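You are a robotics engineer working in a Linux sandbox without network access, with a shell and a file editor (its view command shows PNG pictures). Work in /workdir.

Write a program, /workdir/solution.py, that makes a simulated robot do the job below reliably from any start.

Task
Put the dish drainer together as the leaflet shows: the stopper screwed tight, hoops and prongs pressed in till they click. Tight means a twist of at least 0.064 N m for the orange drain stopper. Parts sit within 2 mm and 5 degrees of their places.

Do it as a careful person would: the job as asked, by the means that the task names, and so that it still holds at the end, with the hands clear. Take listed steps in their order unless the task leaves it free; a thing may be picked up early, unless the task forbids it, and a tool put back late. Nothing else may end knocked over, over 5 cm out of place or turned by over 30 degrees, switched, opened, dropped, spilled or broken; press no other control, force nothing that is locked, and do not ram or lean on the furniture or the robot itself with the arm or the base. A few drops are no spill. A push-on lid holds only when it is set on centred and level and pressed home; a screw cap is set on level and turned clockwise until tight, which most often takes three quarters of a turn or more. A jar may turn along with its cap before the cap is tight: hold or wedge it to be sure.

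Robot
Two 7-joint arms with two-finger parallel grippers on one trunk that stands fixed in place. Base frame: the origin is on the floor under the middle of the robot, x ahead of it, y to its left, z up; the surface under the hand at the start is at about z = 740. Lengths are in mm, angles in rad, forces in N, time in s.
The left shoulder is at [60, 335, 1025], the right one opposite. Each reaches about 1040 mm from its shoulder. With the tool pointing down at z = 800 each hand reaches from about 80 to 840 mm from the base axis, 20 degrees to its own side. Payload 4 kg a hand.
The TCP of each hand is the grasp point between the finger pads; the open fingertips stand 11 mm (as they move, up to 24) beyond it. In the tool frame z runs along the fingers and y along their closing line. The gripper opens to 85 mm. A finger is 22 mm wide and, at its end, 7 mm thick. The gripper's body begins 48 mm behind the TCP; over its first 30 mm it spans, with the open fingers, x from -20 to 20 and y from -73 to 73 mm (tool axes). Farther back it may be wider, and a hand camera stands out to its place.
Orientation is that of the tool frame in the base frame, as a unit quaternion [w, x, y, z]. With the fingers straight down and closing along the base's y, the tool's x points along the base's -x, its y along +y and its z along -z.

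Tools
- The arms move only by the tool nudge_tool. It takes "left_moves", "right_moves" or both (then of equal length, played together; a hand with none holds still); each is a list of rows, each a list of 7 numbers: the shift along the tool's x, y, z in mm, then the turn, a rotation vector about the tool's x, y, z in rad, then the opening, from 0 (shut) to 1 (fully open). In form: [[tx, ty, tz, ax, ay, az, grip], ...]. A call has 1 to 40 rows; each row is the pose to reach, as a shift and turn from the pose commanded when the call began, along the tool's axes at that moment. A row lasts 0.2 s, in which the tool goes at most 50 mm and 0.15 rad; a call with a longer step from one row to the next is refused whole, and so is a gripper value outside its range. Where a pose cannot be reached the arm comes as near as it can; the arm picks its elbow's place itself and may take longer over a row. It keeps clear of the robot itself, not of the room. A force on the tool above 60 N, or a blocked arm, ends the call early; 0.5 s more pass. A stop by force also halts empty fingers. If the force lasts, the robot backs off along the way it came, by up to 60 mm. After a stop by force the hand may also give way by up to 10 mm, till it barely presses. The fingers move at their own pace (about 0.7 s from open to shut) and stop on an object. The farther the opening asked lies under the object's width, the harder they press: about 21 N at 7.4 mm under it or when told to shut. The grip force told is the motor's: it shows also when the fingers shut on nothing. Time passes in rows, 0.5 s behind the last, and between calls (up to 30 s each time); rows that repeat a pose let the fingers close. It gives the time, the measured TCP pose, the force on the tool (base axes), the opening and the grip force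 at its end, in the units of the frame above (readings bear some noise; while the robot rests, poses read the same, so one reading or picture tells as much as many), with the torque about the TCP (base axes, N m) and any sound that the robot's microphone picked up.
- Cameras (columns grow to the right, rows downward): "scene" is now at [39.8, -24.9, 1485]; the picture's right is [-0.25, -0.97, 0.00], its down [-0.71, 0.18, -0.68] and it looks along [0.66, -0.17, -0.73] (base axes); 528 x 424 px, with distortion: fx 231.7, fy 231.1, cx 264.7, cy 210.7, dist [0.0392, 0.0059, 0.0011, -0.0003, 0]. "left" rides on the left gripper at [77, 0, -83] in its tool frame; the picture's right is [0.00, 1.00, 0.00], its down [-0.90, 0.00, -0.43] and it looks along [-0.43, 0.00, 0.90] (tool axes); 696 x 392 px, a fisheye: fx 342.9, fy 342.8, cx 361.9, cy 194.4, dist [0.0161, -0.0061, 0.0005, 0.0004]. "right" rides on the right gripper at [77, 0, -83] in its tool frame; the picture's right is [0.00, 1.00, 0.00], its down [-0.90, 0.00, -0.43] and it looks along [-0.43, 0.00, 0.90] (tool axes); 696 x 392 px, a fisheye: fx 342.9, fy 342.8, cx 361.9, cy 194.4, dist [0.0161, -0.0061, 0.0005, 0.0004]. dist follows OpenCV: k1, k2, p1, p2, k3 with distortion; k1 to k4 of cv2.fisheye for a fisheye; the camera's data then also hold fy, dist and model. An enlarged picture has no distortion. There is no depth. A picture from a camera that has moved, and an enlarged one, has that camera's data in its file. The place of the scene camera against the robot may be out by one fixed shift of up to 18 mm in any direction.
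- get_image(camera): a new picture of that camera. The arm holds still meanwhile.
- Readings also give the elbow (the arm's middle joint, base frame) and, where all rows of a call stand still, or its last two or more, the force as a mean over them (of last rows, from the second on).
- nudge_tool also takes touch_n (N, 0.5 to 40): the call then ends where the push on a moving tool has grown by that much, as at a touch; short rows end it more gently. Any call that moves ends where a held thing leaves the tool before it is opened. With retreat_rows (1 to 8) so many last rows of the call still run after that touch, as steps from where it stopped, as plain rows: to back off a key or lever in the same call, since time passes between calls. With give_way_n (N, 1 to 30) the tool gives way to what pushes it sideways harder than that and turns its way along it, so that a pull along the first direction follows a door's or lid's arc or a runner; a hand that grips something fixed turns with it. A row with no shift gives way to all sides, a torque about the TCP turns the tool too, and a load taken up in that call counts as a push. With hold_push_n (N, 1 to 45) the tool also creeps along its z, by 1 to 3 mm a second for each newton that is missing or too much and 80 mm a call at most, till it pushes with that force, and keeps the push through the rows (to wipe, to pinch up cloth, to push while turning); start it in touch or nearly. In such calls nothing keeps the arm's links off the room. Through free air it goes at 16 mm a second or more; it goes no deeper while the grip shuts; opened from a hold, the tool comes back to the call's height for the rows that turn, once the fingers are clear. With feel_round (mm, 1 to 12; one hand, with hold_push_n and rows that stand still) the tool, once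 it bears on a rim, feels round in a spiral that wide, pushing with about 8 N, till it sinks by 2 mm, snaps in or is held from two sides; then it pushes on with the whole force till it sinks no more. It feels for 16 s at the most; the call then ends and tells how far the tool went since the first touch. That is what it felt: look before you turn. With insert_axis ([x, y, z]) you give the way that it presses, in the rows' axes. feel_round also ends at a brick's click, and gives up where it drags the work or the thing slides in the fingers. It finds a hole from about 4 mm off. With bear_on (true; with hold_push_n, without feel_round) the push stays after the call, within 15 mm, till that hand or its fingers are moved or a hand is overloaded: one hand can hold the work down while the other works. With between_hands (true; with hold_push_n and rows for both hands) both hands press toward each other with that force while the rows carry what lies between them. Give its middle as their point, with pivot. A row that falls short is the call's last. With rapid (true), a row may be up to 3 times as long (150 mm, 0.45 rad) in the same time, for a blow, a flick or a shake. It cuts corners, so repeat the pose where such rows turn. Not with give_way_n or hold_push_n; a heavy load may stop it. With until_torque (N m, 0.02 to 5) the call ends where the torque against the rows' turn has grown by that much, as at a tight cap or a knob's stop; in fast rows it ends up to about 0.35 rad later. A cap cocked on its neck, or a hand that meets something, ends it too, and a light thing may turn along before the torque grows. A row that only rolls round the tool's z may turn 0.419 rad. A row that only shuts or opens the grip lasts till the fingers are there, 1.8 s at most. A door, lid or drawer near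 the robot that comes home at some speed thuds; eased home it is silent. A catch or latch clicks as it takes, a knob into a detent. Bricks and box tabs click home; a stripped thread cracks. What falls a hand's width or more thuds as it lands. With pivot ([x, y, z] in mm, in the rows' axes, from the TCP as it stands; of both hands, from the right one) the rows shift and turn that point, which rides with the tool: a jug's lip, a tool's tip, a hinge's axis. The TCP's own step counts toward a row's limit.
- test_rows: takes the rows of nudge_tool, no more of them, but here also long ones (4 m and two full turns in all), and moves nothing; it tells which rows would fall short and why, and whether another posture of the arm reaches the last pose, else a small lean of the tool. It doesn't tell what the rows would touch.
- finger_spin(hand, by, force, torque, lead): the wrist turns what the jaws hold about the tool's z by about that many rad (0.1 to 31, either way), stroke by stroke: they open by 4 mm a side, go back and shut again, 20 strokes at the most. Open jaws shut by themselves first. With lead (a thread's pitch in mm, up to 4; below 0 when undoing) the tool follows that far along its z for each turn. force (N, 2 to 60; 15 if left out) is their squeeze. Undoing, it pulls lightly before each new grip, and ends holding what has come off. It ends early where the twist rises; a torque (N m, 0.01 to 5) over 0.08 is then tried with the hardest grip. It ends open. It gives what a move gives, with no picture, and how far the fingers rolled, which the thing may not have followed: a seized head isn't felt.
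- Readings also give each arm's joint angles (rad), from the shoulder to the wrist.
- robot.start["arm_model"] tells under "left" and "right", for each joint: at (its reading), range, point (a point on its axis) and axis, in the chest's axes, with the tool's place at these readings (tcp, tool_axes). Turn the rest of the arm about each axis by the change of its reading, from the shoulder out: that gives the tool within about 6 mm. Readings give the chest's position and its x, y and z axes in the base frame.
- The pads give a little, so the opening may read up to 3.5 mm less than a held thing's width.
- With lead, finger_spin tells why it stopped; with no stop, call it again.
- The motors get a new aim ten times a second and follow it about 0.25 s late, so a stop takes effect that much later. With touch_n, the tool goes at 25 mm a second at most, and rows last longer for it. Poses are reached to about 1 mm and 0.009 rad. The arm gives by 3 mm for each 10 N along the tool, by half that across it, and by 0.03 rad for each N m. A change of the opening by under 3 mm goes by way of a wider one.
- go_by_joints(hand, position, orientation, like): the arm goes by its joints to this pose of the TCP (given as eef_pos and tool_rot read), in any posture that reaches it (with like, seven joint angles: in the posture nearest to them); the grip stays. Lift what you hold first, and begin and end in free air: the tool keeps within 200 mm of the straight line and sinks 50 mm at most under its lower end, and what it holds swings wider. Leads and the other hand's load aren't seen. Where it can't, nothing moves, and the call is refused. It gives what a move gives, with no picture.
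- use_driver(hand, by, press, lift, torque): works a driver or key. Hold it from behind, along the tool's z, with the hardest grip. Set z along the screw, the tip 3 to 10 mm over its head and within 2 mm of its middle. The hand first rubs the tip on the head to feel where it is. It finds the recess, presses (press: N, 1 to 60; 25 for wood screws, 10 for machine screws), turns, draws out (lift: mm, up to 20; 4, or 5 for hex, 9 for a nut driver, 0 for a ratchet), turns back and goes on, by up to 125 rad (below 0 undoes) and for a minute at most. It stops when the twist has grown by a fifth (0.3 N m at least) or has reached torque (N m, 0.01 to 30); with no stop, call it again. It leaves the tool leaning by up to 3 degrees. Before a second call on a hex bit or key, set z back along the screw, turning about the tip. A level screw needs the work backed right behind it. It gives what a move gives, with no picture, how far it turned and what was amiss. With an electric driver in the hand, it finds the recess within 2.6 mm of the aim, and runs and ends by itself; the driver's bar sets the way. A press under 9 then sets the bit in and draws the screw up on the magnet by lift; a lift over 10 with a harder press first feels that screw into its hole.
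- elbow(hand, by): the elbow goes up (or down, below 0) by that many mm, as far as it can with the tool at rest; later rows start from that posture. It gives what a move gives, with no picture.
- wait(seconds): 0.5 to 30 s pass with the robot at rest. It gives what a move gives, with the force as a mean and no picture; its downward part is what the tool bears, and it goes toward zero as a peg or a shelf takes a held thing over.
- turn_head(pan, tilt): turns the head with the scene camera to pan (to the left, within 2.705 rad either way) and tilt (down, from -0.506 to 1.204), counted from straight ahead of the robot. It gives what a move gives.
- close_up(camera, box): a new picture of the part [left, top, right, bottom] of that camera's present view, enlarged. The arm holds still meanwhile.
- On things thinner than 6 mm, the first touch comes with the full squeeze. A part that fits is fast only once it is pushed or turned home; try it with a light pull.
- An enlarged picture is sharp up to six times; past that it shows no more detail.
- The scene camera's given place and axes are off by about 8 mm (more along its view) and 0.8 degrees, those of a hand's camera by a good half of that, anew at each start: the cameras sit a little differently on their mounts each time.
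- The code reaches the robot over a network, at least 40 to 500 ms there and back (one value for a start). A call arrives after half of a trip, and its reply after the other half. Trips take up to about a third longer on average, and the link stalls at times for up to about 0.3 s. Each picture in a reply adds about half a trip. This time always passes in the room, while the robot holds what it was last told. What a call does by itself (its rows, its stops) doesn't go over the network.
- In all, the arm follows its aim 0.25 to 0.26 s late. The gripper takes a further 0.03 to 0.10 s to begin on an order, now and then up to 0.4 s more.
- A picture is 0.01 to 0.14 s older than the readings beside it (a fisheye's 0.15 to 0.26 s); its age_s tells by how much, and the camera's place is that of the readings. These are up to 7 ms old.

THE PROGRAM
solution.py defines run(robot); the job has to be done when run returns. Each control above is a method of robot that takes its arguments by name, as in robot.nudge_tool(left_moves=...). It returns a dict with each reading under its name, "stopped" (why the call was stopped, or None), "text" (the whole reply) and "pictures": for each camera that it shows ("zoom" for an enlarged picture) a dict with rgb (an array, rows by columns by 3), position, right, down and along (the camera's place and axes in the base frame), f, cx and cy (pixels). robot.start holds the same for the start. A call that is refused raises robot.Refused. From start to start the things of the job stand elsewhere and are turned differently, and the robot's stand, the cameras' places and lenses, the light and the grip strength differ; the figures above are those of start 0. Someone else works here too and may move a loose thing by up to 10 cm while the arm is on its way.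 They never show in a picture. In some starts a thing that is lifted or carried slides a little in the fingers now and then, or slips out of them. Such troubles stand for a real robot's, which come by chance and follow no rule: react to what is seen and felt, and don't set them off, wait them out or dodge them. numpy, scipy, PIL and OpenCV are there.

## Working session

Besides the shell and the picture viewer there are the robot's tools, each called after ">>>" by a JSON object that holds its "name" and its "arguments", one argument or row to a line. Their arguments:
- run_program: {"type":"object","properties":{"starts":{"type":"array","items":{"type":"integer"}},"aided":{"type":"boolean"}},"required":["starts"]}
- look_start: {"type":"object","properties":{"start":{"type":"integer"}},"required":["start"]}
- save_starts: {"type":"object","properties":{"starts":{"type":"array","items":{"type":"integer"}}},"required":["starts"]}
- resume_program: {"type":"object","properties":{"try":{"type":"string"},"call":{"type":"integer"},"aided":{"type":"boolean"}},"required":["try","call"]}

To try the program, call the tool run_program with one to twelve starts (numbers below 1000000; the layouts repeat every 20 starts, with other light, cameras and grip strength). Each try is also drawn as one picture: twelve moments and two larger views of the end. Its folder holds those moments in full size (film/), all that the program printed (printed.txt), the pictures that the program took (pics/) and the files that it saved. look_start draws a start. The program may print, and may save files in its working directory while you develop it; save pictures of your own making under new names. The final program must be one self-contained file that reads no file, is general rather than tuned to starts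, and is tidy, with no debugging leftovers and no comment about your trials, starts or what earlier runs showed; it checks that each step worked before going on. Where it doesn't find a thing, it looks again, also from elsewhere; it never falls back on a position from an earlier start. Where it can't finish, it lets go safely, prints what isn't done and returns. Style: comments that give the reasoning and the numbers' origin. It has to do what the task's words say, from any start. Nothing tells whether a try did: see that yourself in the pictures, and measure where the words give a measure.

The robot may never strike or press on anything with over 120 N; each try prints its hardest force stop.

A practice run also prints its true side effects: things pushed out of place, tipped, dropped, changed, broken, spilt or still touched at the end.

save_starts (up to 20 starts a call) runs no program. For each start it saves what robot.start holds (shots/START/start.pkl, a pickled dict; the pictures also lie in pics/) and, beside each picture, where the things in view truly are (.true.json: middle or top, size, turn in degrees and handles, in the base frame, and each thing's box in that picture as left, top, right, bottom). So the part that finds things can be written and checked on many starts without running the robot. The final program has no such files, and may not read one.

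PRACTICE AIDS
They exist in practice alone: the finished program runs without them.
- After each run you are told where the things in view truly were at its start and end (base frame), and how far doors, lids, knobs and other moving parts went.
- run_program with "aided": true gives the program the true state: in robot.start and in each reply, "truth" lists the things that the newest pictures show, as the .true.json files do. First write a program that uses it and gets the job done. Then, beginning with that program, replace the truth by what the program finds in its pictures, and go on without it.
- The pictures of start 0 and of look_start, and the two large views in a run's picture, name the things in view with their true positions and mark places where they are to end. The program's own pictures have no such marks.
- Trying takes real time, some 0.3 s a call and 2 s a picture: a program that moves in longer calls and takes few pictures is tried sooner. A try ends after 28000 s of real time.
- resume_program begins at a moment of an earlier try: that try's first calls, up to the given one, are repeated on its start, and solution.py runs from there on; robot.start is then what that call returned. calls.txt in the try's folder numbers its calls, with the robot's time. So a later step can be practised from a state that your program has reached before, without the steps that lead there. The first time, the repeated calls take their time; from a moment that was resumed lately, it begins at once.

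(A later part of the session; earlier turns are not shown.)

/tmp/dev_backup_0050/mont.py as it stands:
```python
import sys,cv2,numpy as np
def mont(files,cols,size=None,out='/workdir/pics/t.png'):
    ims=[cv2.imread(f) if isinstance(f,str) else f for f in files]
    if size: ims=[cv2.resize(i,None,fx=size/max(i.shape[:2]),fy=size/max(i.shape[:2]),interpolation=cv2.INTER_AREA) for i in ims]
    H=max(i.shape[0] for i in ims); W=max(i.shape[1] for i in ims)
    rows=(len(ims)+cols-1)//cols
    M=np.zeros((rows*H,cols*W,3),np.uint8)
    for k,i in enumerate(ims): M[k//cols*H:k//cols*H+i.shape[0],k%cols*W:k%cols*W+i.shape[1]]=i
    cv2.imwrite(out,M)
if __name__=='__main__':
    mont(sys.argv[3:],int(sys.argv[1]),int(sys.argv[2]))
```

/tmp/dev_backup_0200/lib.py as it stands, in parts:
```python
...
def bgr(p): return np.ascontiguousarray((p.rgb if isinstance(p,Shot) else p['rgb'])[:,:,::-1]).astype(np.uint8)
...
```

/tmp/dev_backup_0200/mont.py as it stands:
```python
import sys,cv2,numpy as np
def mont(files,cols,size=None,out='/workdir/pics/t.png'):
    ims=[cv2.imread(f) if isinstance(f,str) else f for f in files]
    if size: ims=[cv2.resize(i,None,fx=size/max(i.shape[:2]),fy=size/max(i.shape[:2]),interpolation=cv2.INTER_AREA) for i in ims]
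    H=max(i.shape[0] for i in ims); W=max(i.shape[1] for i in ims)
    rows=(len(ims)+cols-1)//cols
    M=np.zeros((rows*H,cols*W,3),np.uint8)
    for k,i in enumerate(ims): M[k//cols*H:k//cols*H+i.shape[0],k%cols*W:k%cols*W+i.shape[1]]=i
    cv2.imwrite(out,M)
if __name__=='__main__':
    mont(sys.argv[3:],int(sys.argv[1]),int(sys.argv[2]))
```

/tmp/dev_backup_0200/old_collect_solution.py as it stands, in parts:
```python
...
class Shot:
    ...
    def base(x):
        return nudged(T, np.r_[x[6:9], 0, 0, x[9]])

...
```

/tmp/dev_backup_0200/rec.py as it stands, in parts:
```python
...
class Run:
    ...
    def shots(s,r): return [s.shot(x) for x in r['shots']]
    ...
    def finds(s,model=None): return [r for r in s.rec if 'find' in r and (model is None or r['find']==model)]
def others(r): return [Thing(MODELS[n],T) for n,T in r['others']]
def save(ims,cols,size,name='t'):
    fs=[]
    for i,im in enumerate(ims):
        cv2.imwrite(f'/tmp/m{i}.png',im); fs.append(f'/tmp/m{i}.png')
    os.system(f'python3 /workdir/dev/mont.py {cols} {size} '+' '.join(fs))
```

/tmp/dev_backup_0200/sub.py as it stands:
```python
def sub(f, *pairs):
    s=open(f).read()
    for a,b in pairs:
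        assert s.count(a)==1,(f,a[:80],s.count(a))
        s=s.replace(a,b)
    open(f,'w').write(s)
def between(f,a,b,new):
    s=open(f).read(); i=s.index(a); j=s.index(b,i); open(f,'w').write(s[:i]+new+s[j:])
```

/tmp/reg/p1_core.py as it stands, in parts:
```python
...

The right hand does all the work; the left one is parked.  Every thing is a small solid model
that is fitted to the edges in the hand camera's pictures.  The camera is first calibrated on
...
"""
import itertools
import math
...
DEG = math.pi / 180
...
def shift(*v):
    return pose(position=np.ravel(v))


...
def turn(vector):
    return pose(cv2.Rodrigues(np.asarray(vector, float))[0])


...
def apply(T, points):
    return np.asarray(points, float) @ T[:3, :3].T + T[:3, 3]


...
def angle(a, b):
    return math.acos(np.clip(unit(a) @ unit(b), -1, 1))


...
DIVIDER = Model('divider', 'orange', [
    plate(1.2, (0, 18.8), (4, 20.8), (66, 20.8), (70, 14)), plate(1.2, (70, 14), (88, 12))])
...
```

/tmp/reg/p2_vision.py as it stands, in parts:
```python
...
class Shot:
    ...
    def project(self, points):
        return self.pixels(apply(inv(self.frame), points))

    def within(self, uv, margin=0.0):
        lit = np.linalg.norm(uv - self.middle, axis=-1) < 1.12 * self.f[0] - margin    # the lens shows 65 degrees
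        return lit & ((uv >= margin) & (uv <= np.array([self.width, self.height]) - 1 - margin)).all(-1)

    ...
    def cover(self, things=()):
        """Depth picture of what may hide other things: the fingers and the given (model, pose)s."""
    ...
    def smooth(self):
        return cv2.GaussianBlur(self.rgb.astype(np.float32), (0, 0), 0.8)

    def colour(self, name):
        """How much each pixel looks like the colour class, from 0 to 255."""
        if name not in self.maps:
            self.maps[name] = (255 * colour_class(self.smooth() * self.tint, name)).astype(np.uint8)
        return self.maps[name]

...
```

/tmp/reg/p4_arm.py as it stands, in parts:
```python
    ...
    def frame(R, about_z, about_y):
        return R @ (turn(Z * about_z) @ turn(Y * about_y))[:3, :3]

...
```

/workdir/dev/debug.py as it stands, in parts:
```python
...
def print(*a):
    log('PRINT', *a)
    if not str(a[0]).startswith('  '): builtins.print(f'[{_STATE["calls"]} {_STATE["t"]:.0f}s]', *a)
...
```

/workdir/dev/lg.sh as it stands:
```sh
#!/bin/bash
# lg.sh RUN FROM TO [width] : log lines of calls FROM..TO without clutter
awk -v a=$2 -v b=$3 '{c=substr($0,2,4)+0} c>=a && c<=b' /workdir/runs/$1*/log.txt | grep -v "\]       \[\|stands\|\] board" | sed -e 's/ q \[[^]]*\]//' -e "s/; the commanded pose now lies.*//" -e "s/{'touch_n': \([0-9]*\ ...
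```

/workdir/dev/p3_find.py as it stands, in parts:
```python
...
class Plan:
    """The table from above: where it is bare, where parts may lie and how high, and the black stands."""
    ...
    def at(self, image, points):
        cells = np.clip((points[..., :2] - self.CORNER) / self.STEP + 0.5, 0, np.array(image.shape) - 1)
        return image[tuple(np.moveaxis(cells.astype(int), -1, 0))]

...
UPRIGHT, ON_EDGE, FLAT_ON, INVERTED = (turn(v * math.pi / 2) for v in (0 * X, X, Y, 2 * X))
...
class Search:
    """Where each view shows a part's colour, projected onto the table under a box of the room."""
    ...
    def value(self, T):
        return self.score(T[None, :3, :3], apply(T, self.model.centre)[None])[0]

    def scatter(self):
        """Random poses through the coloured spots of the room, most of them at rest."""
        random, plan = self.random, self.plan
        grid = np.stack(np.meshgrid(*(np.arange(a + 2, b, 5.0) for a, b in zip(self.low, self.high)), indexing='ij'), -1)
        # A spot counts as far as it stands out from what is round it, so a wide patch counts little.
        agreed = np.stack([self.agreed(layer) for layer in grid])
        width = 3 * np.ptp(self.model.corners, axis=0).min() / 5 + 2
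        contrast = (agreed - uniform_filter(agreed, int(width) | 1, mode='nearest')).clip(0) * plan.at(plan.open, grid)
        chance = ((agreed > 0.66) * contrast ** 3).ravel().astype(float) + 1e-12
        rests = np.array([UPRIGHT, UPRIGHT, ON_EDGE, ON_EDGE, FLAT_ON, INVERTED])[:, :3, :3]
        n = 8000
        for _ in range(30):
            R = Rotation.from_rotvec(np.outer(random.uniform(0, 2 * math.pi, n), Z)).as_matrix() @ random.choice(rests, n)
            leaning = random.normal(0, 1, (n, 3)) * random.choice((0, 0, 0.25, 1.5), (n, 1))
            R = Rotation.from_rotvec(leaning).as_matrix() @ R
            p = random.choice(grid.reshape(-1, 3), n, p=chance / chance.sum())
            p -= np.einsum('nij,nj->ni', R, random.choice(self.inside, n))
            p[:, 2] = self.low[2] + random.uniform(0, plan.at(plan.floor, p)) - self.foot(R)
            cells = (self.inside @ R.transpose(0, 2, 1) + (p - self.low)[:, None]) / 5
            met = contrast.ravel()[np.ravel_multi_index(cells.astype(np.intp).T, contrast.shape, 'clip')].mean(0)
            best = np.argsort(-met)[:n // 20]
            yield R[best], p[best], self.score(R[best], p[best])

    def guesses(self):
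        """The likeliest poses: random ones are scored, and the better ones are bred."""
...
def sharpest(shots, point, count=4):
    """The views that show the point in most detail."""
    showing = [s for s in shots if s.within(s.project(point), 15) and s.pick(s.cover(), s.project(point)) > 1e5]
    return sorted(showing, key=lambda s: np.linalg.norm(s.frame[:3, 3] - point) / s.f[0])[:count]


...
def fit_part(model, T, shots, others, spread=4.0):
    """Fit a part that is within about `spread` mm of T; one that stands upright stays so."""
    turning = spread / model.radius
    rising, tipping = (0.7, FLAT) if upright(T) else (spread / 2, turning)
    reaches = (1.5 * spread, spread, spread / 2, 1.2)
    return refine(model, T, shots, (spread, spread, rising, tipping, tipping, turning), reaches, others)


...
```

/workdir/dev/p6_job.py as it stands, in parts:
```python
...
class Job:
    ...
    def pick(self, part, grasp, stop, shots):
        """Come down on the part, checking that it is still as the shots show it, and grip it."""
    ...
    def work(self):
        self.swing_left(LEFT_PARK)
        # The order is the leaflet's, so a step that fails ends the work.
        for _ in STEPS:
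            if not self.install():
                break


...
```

```bash
cd /workdir/dev; cat > e3.py <<'E'
from sub import *
sub('p3_find.py',
("""        grid = np.stack(np.meshgrid(*(np.arange(a + 2, b, 5.0) for a, b in zip(self.low, self.high)), indexing='ij'), -1)
""","""        ticks = [np.arange(a + 2, b, 5.0) for a, b in zip(self.low, self.high)]
        grid = np.stack(np.meshgrid(*ticks, indexing='ij'), -1)
"""),
("""            R = Rotation.from_rotvec(np.outer(random.uniform(0, 2 * math.pi, n), Z)).as_matrix() @ random.choice(rests, n)
            leaning = random.normal(0, 1, (n, 3)) * random.choice((0, 0, 0.25, 1.5), (n, 1))
            R = Rotation.from_rotvec(leaning).as_matrix() @ R
""","""            heading = Rotation.from_rotvec(np.outer(random.uniform(0, 2 * math.pi, n), Z))
            leaning = Rotation.from_rotvec(random.normal(0, 1, (n, 3)) * random.choice((0, 0, 0.25, 1.5), (n, 1)))
            R = (leaning * heading).as_matrix() @ random.choice(rests, n)
"""))
between('p1_core.py','The right hand does all','import itertools','''Every thing is a small solid model that is fitted to the edges in the right hand camera's
pictures, after that camera has been calibrated on the drainer base.  Each part is looked at just
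before it is gripped, and again, together with its socket, just before it goes in, so a thing that
was moved or that slid in the fingers is noticed.  A step counts as done only when the click or
the twist was there and the pictures show the part in its place; after any surprise the table is
looked over anew.

The right hand does the work.  A part that isn't upright is first gripped anew: a stout one by way
of the table, a slender one by way of the left hand.  One that has fallen among others is fished
or dragged out.  Lengths are in mm, angles in rad, forces in N; a pose is a 4 x 4 matrix.
"""
''')
E
python3 e3.py; ./build.sh debug.py mode_drop.py; export OMP_NUM_THREADS=1; python3 t45.py 020_start87:166
```

```text
2287 ../solution.py
020_87:166 b2 | divi 1/1 0.6mm 0d 0.60/0.36 31s
```

>>> {"name": "run_program", "arguments": {
  "starts": [69,70,84,85,86,87,88],
  "aided": true
}}

```text
start 69: the program ran to its end; ended at 1580 s after 930 calls; force stops 0; side effects: none; picture: runs/021_start69/film.png
truly, at the start (base frame, mm): teal drainer base middle [511.0, -303.0, 751.0], turned -92.0 degrees; white cutlery holder middle [317.0, -536.0, 776.0], turned 88.0 degrees; orange cutlery divider middle [418.0, -571.0, 793.0], turned -90.0 degrees; white plate hoop middle [510.0, 116.0, 791.0], turned -96.0 degrees; white plate hoop middle [506.0, 74.0, 791.0], turned -96.0 degrees; white plate hoop middle [501.0, 32.0, 791.0], turned -96.0 degrees; white plate hoop middle [496.0, -9.0, 791.0], turned -96.0 degrees; white plate hoop middle [492.0, -51.0, 791.0], turned -96.0 degrees; white plate hoop middle [487.0, -93.0, 791.0], turned -96.0 degrees; orange glass prong middle [414.0, 111.0, 797.0], turned 84.0 degrees; orange glass prong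 middle [408.0, 52.0, 797.0], turned 84.0 degrees; orange glass prong middle [401.0, -8.0, 797.0], turned 84.0 degrees; orange glass prong middle [395.0, -68.0, 797.0], turned 84.0 degrees; orange drain stopper middle [340.0, -686.0, 754.0], turned -127.0 degrees; hoop board middle [464.0, 15.0, 750.0], turned -96.0 degrees; dish drainer leaflet middle [799.0, -296.0, 873.0], turned -78.0 degrees
truly, at the end (base frame, mm): teal drainer base middle [511.0, -303.0, 751.0], turned -92.0 degrees; white cutlery holder middle [472.0, -409.0, 781.0], turned -92.0 degrees; orange cutlery divider middle [472.0, -410.0, 792.0], turned 88.0 degrees; white plate hoop middle [510.0, 116.0, 791.0], turned -96.0 degrees; white plate hoop middle [506.0, 74.0, 791.0], turned -96.0 degrees; white plate hoop middle [501.0, 32.0, 791.0], turned -96.0 degrees; white plate hoop middle [496.0, -9.0, 791.0], turned -96.0 degrees; white plate hoop middle [492.0, -51.0, 791.0], turned -96.0 degrees; white plate hoop middle [487.0, -93.0, 791.0], turned -96.0 degrees; orange glass prong middle [414.0, 111.0, 797.0], turned 84.0 degrees; orange glass prong middle [408.0, 52.0, 797.0], turned 84.0 degrees; orange glass prong middle [401.0, -8.0, 797.0], turned 84.0 degrees; orange glass prong middle [395.0, -68.0, 797.0], turned 84.0 degrees; orange drain stopper middle [340.0, -686.0, 754.0], turned -127.0 degrees; fittings board middle [477.0, -606.0, 754.0], turned -90.0 degrees; dish drainer leaflet middle [799.0, -296.0, 873.0], turned -78.0 degrees
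[144 264s] Looking again: the divider has left the fingers.
[258 467s] Looking again: the divider has left the fingers.
[401 709s] Looking again: the divider has left the fingers.
[555 970s] Looking again: the divider has left the fingers.
[721 1232s] Looking again: the divider has left the fingers.
[930 1580s] Not done: stopper, prong, prong, prong, prong, hoop, hoop, hoop, hoop, hoop, hoop.

start 70: the program ran to its end; ended at 1584 s after 829 calls; force stops 0; side effects: drainer leaflet is still touched; picture: runs/021_start70/film.png
truly, at the start (base frame, mm): teal drainer base middle [497.0, -270.0, 751.0], turned 169.0 degrees; white cutlery holder middle [512.0, -580.0, 782.0], turned -160.0 degrees; orange cutlery divider middle [325.0, -529.0, 793.0], turned -80.0 degrees; white plate hoop middle [429.0, 172.0, 791.0], turned -81.0 degrees; white plate hoop middle [435.0, 131.0, 791.0], turned -81.0 degrees; white plate hoop middle [442.0, 89.0, 791.0], turned -81.0 degrees; white plate hoop middle [449.0, 48.0, 791.0], turned -81.0 degrees; white plate hoop middle [455.0, 6.0, 791.0], turned -81.0 degrees; white plate hoop middle [462.0, -35.0, 791.0], turned -81.0 degrees; orange glass prong middle [337.0, 143.0, 797.0], turned 99.0 degrees; orange glass prong middle [347.0, 83.0, 797.0], turned 99.0 degrees; orange glass prong middle [356.0, 24.0, 797.0], turned 99.0 degrees; orange glass prong middle [366.0, -35.0, 797.0], turned 99.0 degrees; orange drain stopper middle [469.0, -488.0, 763.0], turned 155.0 degrees; dish drainer leaflet middle [780.0, -250.0, 873.0], turned -90.0 degrees; hoop board middle [411.0, 63.0, 750.0], turned -81.0 degrees
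truly, at the end (base frame, mm): teal drainer base middle [497.0, -270.0, 751.0], turned 169.0 degrees; white cutlery holder middle [512.0, -580.0, 782.0], turned -160.0 degrees; orange cutlery divider middle [325.0, -529.0, 793.0], turned -80.0 degrees; white plate hoop middle [429.0, 172.0, 791.0], turned -81.0 degrees; white plate hoop middle [435.0, 131.0, 791.0], turned -81.0 degrees; white plate hoop middle [442.0, 89.0, 791.0], turned -81.0 degrees; white plate hoop middle [448.0, 48.0, 791.0], turned -81.0 degrees; white plate hoop middle [455.0, 6.0, 791.0], turned -81.0 degrees; white plate hoop middle [698.0, -259.0, 781.0], turned 176.0 degrees; orange glass prong middle [337.0, 143.0, 797.0], turned 99.0 degrees; orange glass prong middle [347.0, 83.0, 797.0], turned 99.0 degrees; orange glass prong middle [356.0, 24.0, 797.0], turned 99.0 degrees; orange glass prong middle [365.0, -35.0, 797.0], turned 99.0 degrees; orange drain stopper middle [469.0, -488.0, 763.0], turned 155.0 degrees; dish drainer leaflet middle [782.0, -250.0, 873.0], turned -90.0 degrees; hoop board middle [411.0, 63.0, 750.0], turned -81.0 degrees
[82 183s] Looking again: the hoop has left the fingers.
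[165 344s] Looking again: no hoop is seen where it can be gripped.
[244 507s] Looking again: no hoop is seen where it can be gripped.
[359 721s] Looking again: no hoop is seen where it can be gripped.
[478 937s] Looking again: no hoop is seen where it can be gripped.
[595 1153s] Looking again: no hoop is seen where it can be gripped.
[714 1369s] Looking again: no hoop is seen where it can be gripped.
[829 1584s] Looking again: no hoop is seen where it can be gripped.
Traceback (most recent call last):
  File "solution.py", line 2206, in run
    try: _run(_Proxy(robot))
         ~~~~^^^^^^^^^^^^^^^
  File "solution.py", line 2099, in run
    stage()
    ~~~~~^^
  File "solution.py", line 2091, in work
    if not self.install():
           ~~~~~~~~~~~~^^
  File "solution.py", line 2256, in <lambda>
    Job.install = lambda self: len(self.scene.fitted) < LAST and _install(self)
                                                                 ~~~~~~~~^^^^^^
  File "solution.py", line 2184, in g
    log('==', n, self.step.model.name if len(self.scene.fitted) < 13 else ''); return f(self, *a, **k)
                                                                                      ~^^^^^^^^^^^^^^^
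  File "solution.py", line 2057, in install
    self.look_again(attempt)
    ~~~~~~~~~~~~~~~^^^^^^^^^
  File "solution.py", line 2285, in _la
    if _STATE['t'] > _TMAX: raise KeyError('time')
                            ^^^^^^^^^^^^^^^^^^^^^^
KeyError: 'time'

start 84: the program ran to its end; ended at 1208 s after 680 calls; force stops 0; side effects: none; picture: runs/021_start84/film.png
truly, at the start (base frame, mm): teal drainer base middle [672.0, -226.0, 751.0], turned 89.0 degrees; white cutlery holder middle [731.0, -507.0, 785.0], turned 15.0 degrees; orange cutlery divider middle [670.0, -484.0, 793.0], turned -85.0 degrees; white plate hoop middle [731.0, 214.0, 791.0], turned -81.0 degrees; white plate hoop middle [737.0, 172.0, 791.0], turned -81.0 degrees; white plate hoop middle [744.0, 131.0, 791.0], turned -81.0 degrees; white plate hoop middle [750.0, 89.0, 791.0], turned -81.0 degrees; white plate hoop middle [757.0, 48.0, 791.0], turned -81.0 degrees; white plate hoop middle [763.0, 6.0, 791.0], turned -81.0 degrees; orange glass prong middle [639.0, 184.0, 797.0], turned 99.0 degrees; orange glass prong middle [649.0, 125.0, 797.0], turned 99.0 degrees; orange glass prong middle [658.0, 66.0, 797.0], turned 99.0 degrees; orange glass prong middle [667.0, 6.0, 797.0], turned 99.0 degrees; orange drain stopper middle [596.0, -476.0, 754.0], turned -75.0 degrees; hoop board middle [712.0, 105.0, 750.0], turned -81.0 degrees; fittings board middle [733.0, -514.0, 754.0], turned -85.0 degrees
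truly, at the end (base frame, mm): teal drainer base middle [690.0, -232.0, 751.0], turned 86.0 degrees; white cutlery holder middle [733.0, -127.0, 781.0], turned 86.0 degrees; orange cutlery divider middle [733.0, -127.0, 792.0], turned -94.0 degrees; white plate hoop middle [726.0, -229.0, 787.0], turned -94.0 degrees; white plate hoop middle [724.0, -255.0, 787.0], turned -94.0 degrees; white plate hoop middle [722.0, -281.0, 787.0], turned -94.0 degrees; white plate hoop middle [720.0, -307.0, 787.0], turned -94.0 degrees; white plate hoop middle [719.0, -333.0, 787.0], turned -94.0 degrees; white plate hoop middle [717.0, -359.0, 787.0], turned -94.0 degrees; orange glass prong middle [633.0, -117.0, 793.0], turned 101.0 degrees; orange glass prong middle [628.0, -191.0, 793.0], turned 100.0 degrees; orange glass prong middle [623.0, -265.0, 793.0], turned 102.0 degrees; orange glass prong middle [618.0, -338.0, 793.0], turned 101.0 degrees; orange drain stopper middle [738.0, -192.0, 760.0], turned 146.0 degrees; hoop board middle [712.0, 105.0, 750.0], turned -81.0 degrees; dish drainer leaflet middle [1062.0, -151.0, 873.0], turned -105.0 degrees
[80 160s] Looking again: the stopper is not where it was.
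[680 1208s] The dish drainer is put together.

start 85: the program ran to its end; ended at 1149 s after 627 calls; force stops 0; side effects: none; picture: runs/021_start85/film.png
truly, at the start (base frame, mm): teal drainer base middle [409.0, -186.0, 751.0], turned 179.0 degrees; white cutlery holder middle [408.0, -478.0, 785.0], turned -128.0 degrees; orange cutlery divider middle [333.0, -387.0, 793.0], turned -98.0 degrees; white plate hoop middle [427.0, 263.0, 791.0], turned -83.0 degrees; white plate hoop middle [431.0, 221.0, 791.0], turned -83.0 degrees; white plate hoop middle [436.0, 180.0, 791.0], turned -83.0 degrees; white plate hoop middle [441.0, 138.0, 791.0], turned -83.0 degrees; white plate hoop middle [446.0, 96.0, 791.0], turned -83.0 degrees; white plate hoop middle [451.0, 54.0, 791.0], turned -83.0 degrees; orange glass prong middle [334.0, 237.0, 797.0], turned 97.0 degrees; orange glass prong middle [341.0, 178.0, 797.0], turned 97.0 degrees; orange glass prong middle [348.0, 118.0, 797.0], turned 97.0 degrees; orange glass prong middle [354.0, 59.0, 797.0], turned 97.0 degrees; orange drain stopper middle [386.0, -327.0, 753.0], turned -15.0 degrees; hoop board middle [404.0, 155.0, 750.0], turned -83.0 degrees; dish drainer leaflet middle [783.0, -235.0, 873.0], turned -96.0 degrees
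truly, at the end (base frame, mm): teal drainer base middle [407.0, -186.0, 751.0], turned 179.0 degrees; white cutlery holder middle [299.0, -149.0, 781.0], turned 179.0 degrees; orange cutlery divider middle [299.0, -148.0, 792.0], turned 179.0 degrees; white plate hoop middle [427.0, 263.0, 791.0], turned -83.0 degrees; white plate hoop middle [431.0, 221.0, 791.0], turned -83.0 degrees; white plate hoop middle [436.0, 180.0, 791.0], turned -83.0 degrees; white plate hoop middle [441.0, 138.0, 791.0], turned -83.0 degrees; white plate hoop middle [446.0, 96.0, 791.0], turned -83.0 degrees; white plate hoop middle [451.0, 54.0, 791.0], turned -83.0 degrees; orange glass prong middle [334.0, 237.0, 797.0], turned 97.0 degrees; orange glass prong middle [341.0, 178.0, 797.0], turned 97.0 degrees; orange glass prong middle [348.0, 118.0, 797.0], turned 97.0 degrees; orange glass prong middle [354.0, 59.0, 797.0], turned 97.0 degrees; orange drain stopper middle [386.0, -327.0, 753.0], turned -15.0 degrees; hoop board middle [404.0, 155.0, 750.0], turned -83.0 degrees; dish cloth middle [366.0, 494.0, 740.0], its own corners [[239.0, 624.0, 741.0], [234.0, 375.0, 741.0], [487.0, 368.0, 741.0], [491.0, 617.0, 741.0]], 100% lying open
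[139 265s] Looking again: the divider has left the fingers.
[248 475s] Looking again: a move was stopped: stopped in row 7 (right hand): the held thing left the tool; the commanded pose is now the measured one.
[249 478s] Looking again: the divider has left the fingers.
[413 778s] Looking again: the divider is not where it was.
[627 1149s] Not done: stopper, prong, prong, prong, prong, hoop, hoop, hoop, hoop, hoop, hoop.

start 86: the program ran to its end; ended at 1486 s after 825 calls; force stops 0; side effects: none; picture: runs/021_start86/film.png
truly, at the start (base frame, mm): teal drainer base middle [527.0, -223.0, 751.0], turned 18.0 degrees; white cutlery holder middle [508.0, -598.0, 785.0], turned 147.0 degrees; orange cutlery divider middle [386.0, -524.0, 793.0], turned -93.0 degrees; white plate hoop middle [471.0, 183.0, 791.0], turned -85.0 degrees; white plate hoop middle [475.0, 142.0, 791.0], turned -85.0 degrees; white plate hoop middle [478.0, 100.0, 791.0], turned -85.0 degrees; white plate hoop middle [481.0, 58.0, 791.0], turned -85.0 degrees; white plate hoop middle [485.0, 16.0, 791.0], turned -85.0 degrees; white plate hoop middle [488.0, -26.0, 791.0], turned -85.0 degrees; orange glass prong middle [378.0, 161.0, 797.0], turned 95.0 degrees; orange glass prong middle [382.0, 101.0, 797.0], turned 95.0 degrees; orange glass prong middle [387.0, 41.0, 797.0], turned 95.0 degrees; orange glass prong middle [392.0, -18.0, 797.0], turned 95.0 degrees; orange drain stopper middle [512.0, -429.0, 754.0], turned -120.0 degrees; hoop board middle [445.0, 76.0, 750.0], turned -85.0 degrees; dish cloth middle [416.0, 394.0, 740.0], its own corners [[289.0, 524.0, 741.0], [284.0, 275.0, 741.0], [537.0, 268.0, 741.0], [541.0, 517.0, 741.0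]], 100% lying open
truly, at the end (base frame, mm): teal drainer base middle [509.0, -232.0, 751.0], turned 20.0 degrees; white cutlery holder middle [622.0, -229.0, 781.0], turned -161.0 degrees; orange cutlery divider middle [623.0, -228.0, 792.0], turned 19.0 degrees; white plate hoop middle [526.0, -263.0, 787.0], turned -160.0 degrees; white plate hoop middle [501.0, -272.0, 787.0], turned -160.0 degrees; white plate hoop middle [477.0, -280.0, 787.0], turned -160.0 degrees; white plate hoop middle [452.0, -289.0, 787.0], turned -160.0 degrees; white plate hoop middle [428.0, -298.0, 787.0], turned -160.0 degrees; white plate hoop middle [403.0, -307.0, 787.0], turned -160.0 degrees; orange glass prong middle [592.0, -133.0, 793.0], turned 94.0 degrees; orange glass prong middle [522.0, -158.0, 793.0], turned 94.0 degrees; orange glass prong middle [452.0, -183.0, 793.0], turned 95.0 degrees; orange glass prong middle [383.0, -208.0, 793.0], turned 95.0 degrees; orange drain stopper middle [565.0, -259.0, 760.0], turned -110.0 degrees; dish drainer leaflet middle [834.0, -238.0, 873.0], turned -89.0 degrees; fittings board middle [444.0, -562.0, 754.0], turned -93.0 degrees
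[550 994s] Looking again: the divider does not go in.
[569 1035s] Looking again: the left hand did not close on the divider.
[603 1098s] Looking again: the fingers did not close on the divider.
[825 1486s] The dish drainer is put together.

start 87: the program ran to its end; ended at 947 s after 510 calls; force stops 0; side effects: none; picture: runs/021_start87/film.png
truly, at the start (base frame, mm): teal drainer base middle [495.0, -194.0, 751.0], turned 179.0 degrees; white cutlery holder middle [580.0, -476.0, 776.0], turned -161.0 degrees; orange cutlery divider middle [380.0, -430.0, 793.0], turned -93.0 degrees; white plate hoop middle [471.0, 279.0, 791.0], turned -88.0 degrees; white plate hoop middle [473.0, 237.0, 791.0], turned -88.0 degrees; white plate hoop middle [474.0, 196.0, 791.0], turned -88.0 degrees; white plate hoop middle [476.0, 154.0, 791.0], turned -88.0 degrees; white plate hoop middle [477.0, 112.0, 791.0], turned -88.0 degrees; white plate hoop middle [479.0, 70.0, 791.0], turned -88.0 degrees; orange glass prong middle [377.0, 261.0, 797.0], turned 92.0 degrees; orange glass prong middle [379.0, 201.0, 797.0], turned 92.0 degrees; orange glass prong middle [381.0, 141.0, 797.0], turned 92.0 degrees; orange glass prong middle [383.0, 81.0, 797.0], turned 92.0 degrees; orange drain stopper middle [516.0, -416.0, 763.0], turned 82.0 degrees; dish cloth middle [416.0, 494.0, 740.0], its own corners [[289.0, 624.0, 741.0], [284.0, 375.0, 741.0], [537.0, 368.0, 741.0], [541.0, 617.0, 741.0]], 100% lying open; orange t-shirt middle [711.0, 479.0, 775.0], its own corners (two of the hem, then the upper outer ends) [[683.0, 445.0, 746.0], [694.0, 503.0, 745.0], [679.0, 565.0, 745.0], [748.0, 431.0, 745.0]], the middle of its top edge [727.0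, 535.0, 766.0], 20% lying open
truly, at the end (base frame, mm): teal drainer base middle [492.0, -201.0, 751.0], turned 178.0 degrees; white cutlery holder middle [385.0, -163.0, 781.0], turned -2.0 degrees; orange cutlery divider middle [380.0, -430.0, 793.0], turned -93.0 degrees; white plate hoop middle [471.0, 279.0, 791.0], turned -88.0 degrees; white plate hoop middle [473.0, 237.0, 791.0], turned -88.0 degrees; white plate hoop middle [474.0, 196.0, 791.0], turned -88.0 degrees; white plate hoop middle [476.0, 154.0, 791.0], turned -88.0 degrees; white plate hoop middle [477.0, 112.0, 791.0], turned -88.0 degrees; white plate hoop middle [479.0, 70.0, 791.0], turned -88.0 degrees; orange glass prong middle [377.0, 261.0, 797.0], turned 92.0 degrees; orange glass prong middle [379.0, 201.0, 797.0], turned 92.0 degrees; orange glass prong middle [381.0, 141.0, 797.0], turned 92.0 degrees; orange glass prong middle [383.0, 81.0, 797.0], turned 92.0 degrees; orange drain stopper middle [450.0, -155.0, 760.0], turned 145.0 degrees; fittings board middle [438.0, -468.0, 754.0], turned -93.0 degrees; dish cloth middle [416.0, 494.0, 740.0], its own corners [[289.0, 624.0, 741.0], [284.0, 375.0, 741.0], [537.0, 368.0, 741.0], [541.0, 617.0, 741.0]], 100% lying open
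[99 174s] Looking again: the stopper has left the fingers.
[310 580s] Looking again: the holder has left the fingers.
[510 946s] Not done: prong, prong, prong, prong, hoop, hoop, hoop, hoop, hoop, hoop, divider.

start 88: the program ran to its end; ended at 2636 s after 1706 calls; force stops 0; side effects: none; picture: runs/021_start88/film.png
truly, at the start (base frame, mm): teal drainer base middle [475.0, -277.0, 751.0], turned -19.0 degrees; white cutlery holder middle [519.0, -607.0, 782.0], turned 81.0 degrees; orange cutlery divider middle [330.0, -538.0, 793.0], turned -83.0 degrees; white plate hoop middle [441.0, 187.0, 791.0], turned -94.0 degrees; white plate hoop middle [438.0, 145.0, 791.0], turned -94.0 degrees; white plate hoop middle [436.0, 104.0, 791.0], turned -94.0 degrees; white plate hoop middle [433.0, 62.0, 791.0], turned -94.0 degrees; white plate hoop middle [430.0, 20.0, 791.0], turned -94.0 degrees; white plate hoop middle [428.0, -22.0, 791.0], turned -94.0 degrees; orange glass prong middle [345.0, 178.0, 797.0], turned 86.0 degrees; orange glass prong middle [341.0, 119.0, 797.0], turned 86.0 degrees; orange glass prong middle [338.0, 59.0, 797.0], turned 86.0 degrees; orange glass prong middle [334.0, -1.0, 797.0], turned 86.0 degrees; orange drain stopper middle [251.0, -444.0, 754.0], turned 14.0 degrees; hoop board middle [399.0, 85.0, 750.0], turned -94.0 degrees; orange t-shirt middle [661.0, 379.0, 775.0], its own corners (two of the hem, then the upper outer ends) [[633.0, 345.0, 746.0], [644.0, 403.0, 745.0], [629.0, 465.0, 745.0], [698.0, 331.0, 745.0]], the middle of its top edge [677.0, 436.0, 766.0], 20% lying open
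truly, at the end (base frame, mm): teal drainer base middle [470.0, -274.0, 751.0], turned -21.0 degrees; white cutlery holder middle [558.0, -346.0, 781.0], turned 159.0 degrees; orange cutlery divider middle [413.0, -509.0, 750.0], turned -97.0 degrees; white plate hoop middle [438.0, -299.0, 787.0], turned -21.0 degrees; white plate hoop middle [414.0, -290.0, 787.0], turned -21.0 degrees; white plate hoop middle [462.0, -309.0, 787.0], turned 159.0 degrees; white plate hoop middle [390.0, -281.0, 787.0], turned -21.0 degrees; white plate hoop middle [365.0, -271.0, 787.0], turned -21.0 degrees; white plate hoop middle [341.0, -262.0, 787.0], turned -21.0 degrees; orange glass prong middle [597.0, -253.0, 793.0], turned 83.0 degrees; orange glass prong middle [528.0, -227.0, 793.0], turned -70.0 degrees; orange glass prong middle [459.0, -200.0, 793.0], turned 83.0 degrees; orange glass prong middle [390.0, -174.0, 793.0], turned 84.0 degrees; orange drain stopper middle [494.0, -332.0, 760.0], turned 30.0 degrees; fittings board middle [394.0, -566.0, 754.0], turned -83.0 degrees; dish cloth middle [366.0, 394.0, 740.0], its own corners [[238.0, 524.0, 741.0], [234.0, 275.0, 741.0], [487.0, 268.0, 741.0], [491.0, 518.0, 741.0]], 100% lying open
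[172 351s] Looking again: the prong is not where it was.
[298 545s] Looking again: the base is not where it was.
[377 662s] Looking again: the hoop is not where it was.
[517 875s] Looking again: the base is not where it was.
[555 928s] Looking again: the hoop has left the fingers.
[814 1419s] Looking again: the divider has left the fingers.
[886 1509s] Looking again: no divider is seen where it can be gripped.
[958 1611s] Looking again: no divider is seen where it can be gripped.
[1066 1752s] Looking again: no divider is seen where it can be gripped.
[1172 1898s] Looking again: no divider is seen where it can be gripped.
[1284 2047s] Looking again: no divider is seen where it can be gripped.
[1386 2186s] Looking again: no divider is seen where it can be gripped.
[1498 2344s] Looking again: no divider is seen where it can be gripped.
[1602 2493s] Looking again: no divider is seen where it can be gripped.
[1706 2636s] Looking again: no divider is seen where it can be gripped.
Traceback (most recent call last):
  File "solution.py", line 2206, in run
    try: _run(_Proxy(robot))
         ~~~~^^^^^^^^^^^^^^^
  File "solution.py", line 2099, in run
    stage()
    ~~~~~^^
  File "solution.py", line 2091, in work
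    if not self.install():
           ~~~~~~~~~~~~^^
  File "solution.py", line 2184, in g
    log('==', n, self.step.model.name if len(self.scene.fitted) < 13 else ''); return f(self, *a, **k)
                                                                                      ~^^^^^^^^^^^^^^^
  File "solution.py", line 2057, in install
    self.look_again(attempt)
    ~~~~~~~~~~~~~~~^^^^^^^^^
  File "solution.py", line 2285, in _la
    if _STATE['t'] > _TMAX: raise KeyError('time')
                            ^^^^^^^^^^^^^^^^^^^^^^
KeyError: 'time'
```

```bash
cd /workdir/dev; ./lg.sh 021_start88 795 1070 | cut -c1-200 | grep -v "nudge.* gap 8[45]\|elbow\|fit base\|== find_base\|== survey\|== look_again" | head -60
```

```text
[ 795 1381.6] fit holder pics [789, 792, 795] q 0.78 moved 1.0 [557.6, -345.5, 780.5] tilt 0.3 yaw -21.0 | err [-0.4, 0.5, -0.5] true tilt 0 yaw 159.0
[ 795 1381.6] == install divider
[ 795 1381.6] MOVED divider [-34. -29. 0.]
[ 795 1381.6] == take divider
[ 795 1381.6] == study divider
[ 806 1401.2] find divider 1 of 1 pics [800, 803, 806] 1.8s rss 301
[ 806 1401.2] plan divider [329.1, -538.0, 793.1] tilt 0.0 yaw -83.1 to_place 0.0s grasp [0.0, 0.0, 97.0] tilt 0 cost 0.00 pick 0.06 gap 18.4
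[ 807 1406.8] nudge 15 R [329.2, -538.5, 891.9] tilt 0.0 yaw -82.9 F [0.1, -1.1, 0.1] gap 18.5 
[ 809 1408.0] fit divider pics [809] q 1.00 moved 0.5 [329.3, -537.7, 793.2] tilt 0.0 yaw -83.5 | err [-0.7, 0.3, 0.2] true tilt 0 yaw -83.0
[ 810 1410.4] nudge 3 t8 R [330.1, -537.0, 858.1] tilt 0.2 yaw -83.4 F [-0.3, 0.4, -0.6] gap 18.5 
[ 811 1412.2] nudge 6 t4 R [330.5, -536.9, 845.7] tilt 0.4 yaw -83.4 F [1.2, -0.2, 0.6] gap 18.5 
[ 812 1413.7] nudge 2 R [330.3, -536.9, 845.8] tilt 0.3 yaw -83.4 F [-2.1, 1.1, 0.5] gap 2.4 
[ 812 1413.7] == deliver divider
[ 813 1416.3] nudge 10 R [330.7, -538.0, 965.6] tilt 0.3 yaw -83.5 F [0.0, 0.4, -0.5] gap 2.4 
[ 813 1416.3] == insert divider
[ 814 1418.7] nudge 23 R [408.6, -470.9, 964.7] tilt 0.3 yaw -120.3 F [0.5, -0.3, 0.7] gap 0.0 stopped in row 9: the held thing left the tool ['heard: thud']
[ 814 1418.7] PRINT Looking again: the divider has left the fingers.
[ 886 1508.6] find divider 0 of 1 pics [880, 883, 886] 5.3s rss 301
[ 886 1508.6] == take divider
[ 886 1508.6] PRINT Looking again: no divider is seen where it can be gripped.
[ 958 1611.4] find divider 0 of 1 pics [952, 955, 958] 4.4s rss 301
[ 958 1611.4] == take divider
[ 958 1611.4] PRINT Looking again: no divider is seen where it can be gripped.
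[1066 1752.5] find divider 0 of 1 pics [1060, 1063, 1066] 9.2s rss 341
[1066 1752.5] == take divider
[1066 1752.5] PRINT Looking again: no divider is seen where it can be gripped.
```

```bash
cd /workdir/dev; ./lg.sh 021_start69 230 940 | cut -c1-190 | grep -B4 -A0 "PRINT\|== hand_over" | head -50
```

```text
[ 256 464.4] nudge 9 t4 R [328.2, -474.5, 759.6] tilt 0.5 yaw 168.2 F [0.1, -0.2, -0.3] gap 58.4 
[ 257 465.6] nudge 2 R [329.1, -475.4, 762.6] tilt 0.7 yaw 167.9 F [-0.8, -2.0, 7.8] gap 40.2 
[ 257 465.6] == deliver divider
[ 258 466.9] nudge 10 R [327.4, -473.8, 768.1] tilt 1.0 yaw 167.9 F [0.4, -0.3, -0.1] gap 38.5 stopped in row 4: the held thing left the tool 
[ 258 466.9] PRINT Looking again: the divider has left the fingers.
--
[ 399 705.3] nudge 9 t4 R [360.0, -466.0, 759.4] tilt 0.5 yaw 167.1 F [-0.2, 1.3, 1.0] gap 58.4 stopped in row 9: TOUCH
[ 400 706.5] nudge 2 R [360.6, -467.2, 762.4] tilt 0.3 yaw 167.1 F [-0.8, -1.2, 6.7] gap 41.6 
[ 400 706.5] == deliver divider
[ 401 709.4] nudge 10 R [359.3, -466.7, 890.4] tilt 0.5 yaw 167.1 F [0.1, 0.3, 0.4] gap 38.5 stopped in row 10: the held thing left the tool ['heard: thud']
[ 401 709.4] PRINT Looking again: the divider has left the fingers.
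--
[ 554 968.1] fit divider pics [554] q 0.45 moved 0.5 [320.0, -204.6, 875.9] tilt 90.0 yaw 40.6 | err [-1.0, -1.6, 2.9] true tilt 90 yaw 40.0
[ 554 968.1] fit divider pics [554] q 1.00 moved 3.5 [320.5, -204.4, 872.7] tilt 89.9 yaw 40.3 | err [-0.5, -1.4, -0.3] true tilt 90 yaw 40.0
[ 554 968.1] HELD divider true-gripped [0.8, 2.0, 3.0] true-est [0.7, 1.3, -0.3] tilt true 90 gripped 90.1 est 89.9
[ 555 969.7] nudge 6 t8 R [340.7, -227.8, 880.3] tilt 0.8 yaw -48.6 F [1.7, 0.1, -0.7] gap 38.6 stopped in row 2: the held thing left the tool ['heard: thud']
[ 555 969.7] PRINT Looking again: the divider has left the fingers.
--
[ 719 1229.3] nudge 9 t4 R [625.7, -62.7, 759.7] tilt 0.7 yaw -34.9 F [-1.2, -0.6, 1.2] gap 58.4 
[ 720 1230.5] nudge 2 R [626.9, -61.2, 762.4] tilt 0.5 yaw -34.9 F [1.0, 1.6, 4.3] gap 42.1 
[ 720 1230.5] == deliver divider
[ 721 1231.8] nudge 10 R [625.0, -63.2, 769.9] tilt 0.7 yaw -34.9 F [0.5, 0.6, 1.1] gap 38.5 stopped in row 4: the held thing left the tool 
[ 721 1231.8] PRINT Looking again: the divider has left the fingers.
--
[ 861 1461.3] nudge 8 t4 R [648.5, -62.5, 759.2] tilt 0.2 yaw -33.6 F [-1.5, 0.2, 2.9] gap 58.3 
[ 862 1462.7] nudge 2 R [648.6, -63.6, 762.3] tilt 0.1 yaw -33.6 F [-1.6, -1.0, 5.6] gap 41.8 
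[ 862 1462.7] == deliver divider
[ 863 1465.3] nudge 10 R [648.0, -64.1, 889.2] tilt 0.4 yaw -33.5 F [0.4, -0.2, 0.2] gap 41.8 
[ 863 1465.3] == hand_over divider
--
[ 929 1578.9] fit base pics [923, 926, 929] q 0.95 moved 0.7 [510.7, -303.3, 750.8] tilt 0.0 yaw -92.0 | err [-0.3, -0.3, -0.2] true tilt 0 yaw -92.0
[ 929 1578.9] fit divider pics [923, 926, 929] q 0.69 moved 1.0 [471.2, -410.2, 791.6] tilt 0.2 yaw -91.6 | err [-0.8, -0.2, -0.4] true tilt 0 yaw 88.0
[ 929 1578.9] == finish stopper
[ 930 1580.4] nudge 3 R [438.6, -451.5, 1021.8] tilt 25.9 yaw 49.2 F [-0.4, 0.0, -0.4] gap 85.1 
[ 930 1580.4] PRINT Not done: stopper, prong, prong, prong, prong, hoop, hoop, hoop, hoop, hoop, hoop.
```

```bash
cd /workdir/dev; export OMP_NUM_THREADS=1 OPENBLAS_NUM_THREADS=1; cat > t68.py <<'E'
from rec import *
R=Run('021_start88')
r=[r for r in R.finds('divider') if r['shots'][-1][0]==886 and r['anywhere']][0]
S=R.shots(r); c=np.array([413,-509,750.])
V=sharpest(S,c,6); ims=[]
for s in V:
    u,v=s.project(c).astype(int); im=np.pad(bgr(s),((80,80),(80,80),(0,0)))[v:v+160,u:u+160]
    m=np.pad(s.colour('orange'),80)[v:v+160,u:u+160]
    ims+=[im,np.dstack([m]*3)]
save(ims,4,240)
base=[x['base'] for x in R.rec if 'base' in x][-1]
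P=Plan(S,base); se=Search(DIVIDER,S,r['low'],r['high'],others(r),P)
print('open',P.at(P.open,c),'floor',P.at(P.floor,c))
G=se.guesses()
for g in G[:12]: print(apply(g,DIVIDER.centre).round(),g[:3,2].round(2),round(se.value(g),2))
for yaw in range(0,360,30):
    T=shift(c)@turn(Z*(yaw-7)*DEG)@ON_EDGE@shift(-DIVIDER.centre); F,q=fit_part(DIVIDER,T,sharpest(S,c),others(r)); print(yaw,round(se.value(T),2),round(se.value(F),2),round(q,2))
E
python3 t68.py
```

```text
open True floor 9.0
0 0.0 0.0 0.01
30 0.0 0.0 0.01
60 0.04 0.04 0.03
90 0.27 0.27 0.27
120 0.0 0.0 0.03
150 0.0 0.0 0.01
180 0.0 0.0 0.03
210 0.0 0.0 0.01
240 0.05 0.04 0.01
270 0.07 0.08 0.16
300 0.0 0.01 0.05
330 0.0 0.0 0.0
```

View /workdir/pics/t.png

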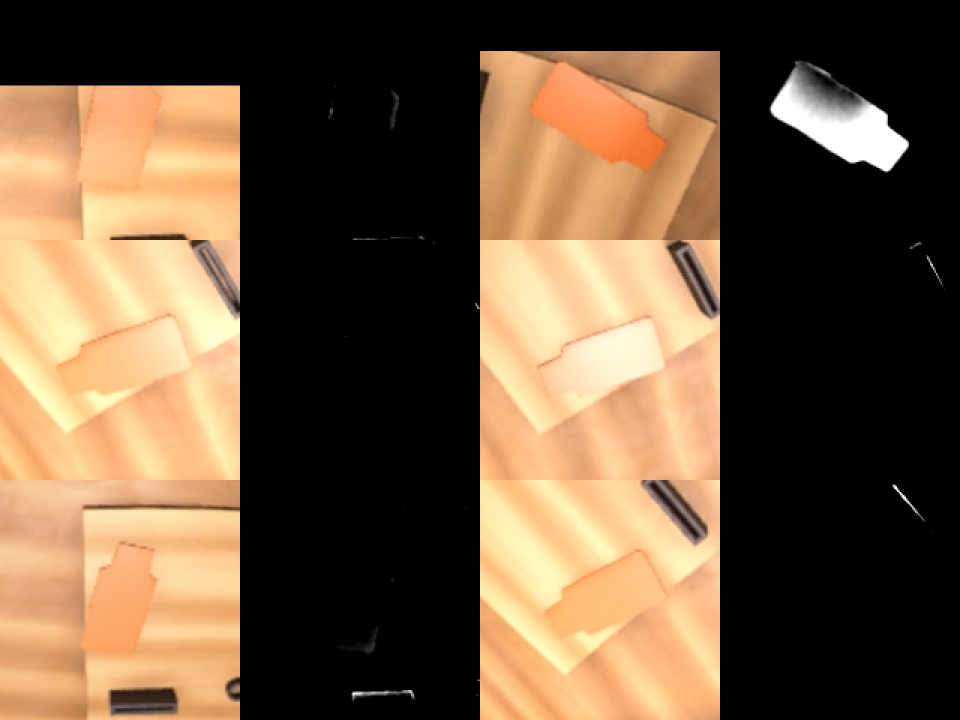

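```bash
cd /workdir/dev; export OMP_NUM_THREADS=1 OPENBLAS_NUM_THREADS=1; cat > t69.py <<'E'
from rec import *
R=Run('021_start88')
c=np.array([413,-509,751.]); T=shift(c)@turn(Z*(83)*DEG)@ON_EDGE@shift(-DIVIDER.centre)
pts=apply(T,[(x,0,z) for x in (-12,0,12) for z in (10,25,40,55)])
rows=[]
for call in (886,958,1066):
    r=[r for r in R.finds('divider') if r['shots'][-1][0]==call and r['anywhere']][0]
    for s in R.shots(r):
        uv=s.project(pts)
        if s.within(uv,3).all() and (s.pick(s.cover(),uv)>1e5).all():
            d=s.frame[:3,3]-c; rgb=np.median(s.pick(s.smooth()*s.tint,uv),0)+4
            raw=np.median(s.pick(s.rgb,uv),0)
            ring=apply(T,[(x,0,z) for x in (-30,30) for z in (10,25,40,55)]); w=np.median(s.pick(s.smooth()*s.tint,s.project(ring)),0)+4
            rows.append((round(angle(d,Z)/DEG),round(math.atan2(d[1],d[0])/DEG),call,round(np.linalg.norm(d)),round(s.pick(s.colour('orange'),uv).mean()/255,2),raw.round().tolist(),(rgb[1:]/rgb[0]).round(2).tolist(),(w[1:]/w[0]).round(2).tolist()))
for r in sorted(rows): print(*r)
E
python3 t69.py
```

```text
16 49 886 334 0.0 [255.0, 186.0, 128.0] [0.76, 0.54] [0.75, 0.51]
17 -137 958 338 0.0 [252.0, 187.0, 140.0] [0.78, 0.59] [0.79, 0.58]
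17 -118 1066 348 0.0 [254.0, 227.0, 184.0] [0.93, 0.77] [0.81, 0.61]
18 84 886 339 0.78 [255.0, 148.0, 88.0] [0.61, 0.37] [0.75, 0.49]
19 -142 1066 357 0.0 [255.0, 184.0, 128.0] [0.75, 0.54] [0.77, 0.56]
22 -157 958 359 0.0 [255.0, 184.0, 118.0] [0.76, 0.5] [0.78, 0.56]
23 -87 886 368 0.0 [255.0, 246.0, 213.0] [1.01, 0.88] [0.84, 0.64]
24 -125 886 352 0.0 [255.0, 208.0, 152.0] [0.85, 0.64] [0.83, 0.6]
24 -39 958 354 0.0 [255.0, 186.0, 129.0] [0.77, 0.55] [0.78, 0.57]
26 -10 1066 360 0.0 [255.0, 181.0, 123.0] [0.75, 0.52] [0.78, 0.56]
26 57 1066 356 0.94 [255.0, 145.0, 74.0] [0.6, 0.32] [0.75, 0.51]
27 -174 958 393 0.0 [255.0, 178.0, 110.0] [0.73, 0.46] [0.78, 0.54]
27 -149 886 372 0.0 [255.0, 193.0, 126.0] [0.79, 0.53] [0.82, 0.58]
28 -152 1066 375 0.0 [255.0, 198.0, 129.0] [0.81, 0.54] [0.85, 0.6]
29 17 886 369 0.0 [252.0, 170.0, 108.0] [0.71, 0.46] [0.77, 0.54]
30 105 886 383 1.0 [255.0, 132.0, 56.0] [0.55, 0.25] [0.73, 0.45]
32 36 958 378 0.0 [255.0, 179.0, 110.0] [0.74, 0.46] [0.76, 0.54]
33 78 958 383 0.98 [255.0, 145.0, 62.0] [0.6, 0.26] [0.74, 0.46]
33 84 1066 385 0.42 [255.0, 158.0, 80.0] [0.66, 0.34] [0.76, 0.48]
34 -81 958 412 0.0 [255.0, 218.0, 174.0] [0.89, 0.73] [0.83, 0.64]
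34 -79 1066 407 0.0 [255.0, 206.0, 166.0] [0.85, 0.69] [0.8, 0.62]
36 -68 886 395 0.0 [255.0, 230.0, 184.0] [0.94, 0.77] [0.88, 0.67]
36 -32 958 416 0.0 [255.0, 178.0, 110.0] [0.73, 0.46] [0.78, 0.57]
37 90 958 383 0.97 [255.0, 146.0, 71.0] [0.6, 0.3] [0.73, 0.45]
39 -91 1066 432 0.0 [255.0, 204.0, 156.0] [0.84, 0.65] [0.82, 0.61]
39 -15 1066 421 0.0 [255.0, 174.0, 106.0] [0.72, 0.45] [0.75, 0.52]
41 -138 886 442 0.0 [255.0, 193.0, 116.0] [0.79, 0.49] [0.84, 0.57]
41 -87 1066 428 0.0 [255.0, 205.0, 156.0] [0.84, 0.65] [0.84, 0.63]
41 -10 886 423 1.0 [255.0, 144.0, 72.0] [0.59, 0.31] [0.74, 0.49]
42 -148 958 432 0.0 [255.0, 182.0, 109.0] [0.75, 0.46] [0.79, 0.53]
42 39 958 433 0.0 [255.0, 180.0, 98.0] [0.74, 0.41] [0.81, 0.53]
42 86 1066 429 0.69 [255.0, 153.0, 75.0] [0.63, 0.32] [0.75, 0.46]
43 -144 1066 441 0.03 [255.0, 168.0, 100.0] [0.69, 0.42] [0.76, 0.51]
43 -52 1066 494 0.0 [255.0, 214.0, 164.0] [0.88, 0.68] [0.85, 0.62]
43 99 886 465 0.5 [255.0, 158.0, 82.0] [0.65, 0.35] [0.77, 0.48]
44 -142 1066 482 0.0 [255.0, 182.0, 108.0] [0.75, 0.46] [0.81, 0.53]
45 105 1066 414 0.57 [255.0, 156.0, 76.0] [0.64, 0.32] [0.74, 0.45]
46 107 886 418 0.31 [255.0, 161.0, 79.0] [0.67, 0.34] [0.75, 0.46]
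47 49 1066 472 0.12 [255.0, 166.0, 85.0] [0.68, 0.36] [0.76, 0.47]
49 98 1066 494 0.56 [255.0, 156.0, 78.0] [0.65, 0.34] [0.74, 0.45]
52 87 958 518 0.93 [255.0, 148.0, 63.0] [0.62, 0.28] [0.72, 0.44]
55 78 1066 445 1.0 [254.0, 137.0, 48.0] [0.57, 0.21] [0.72, 0.43]
55 80 886 444 1.0 [254.0, 129.0, 44.0] [0.54, 0.19] [0.73, 0.43]
59 115 1066 573 0.0 [255.0, 178.0, 98.0] [0.73, 0.41] [0.81, 0.51]
62 84 958 738 0.0 [255.0, 180.0, 108.0] [0.74, 0.45] [0.79, 0.5]
63 109 1066 712 0.0 [255.0, 178.0, 106.0] [0.73, 0.45] [0.79, 0.5]
```

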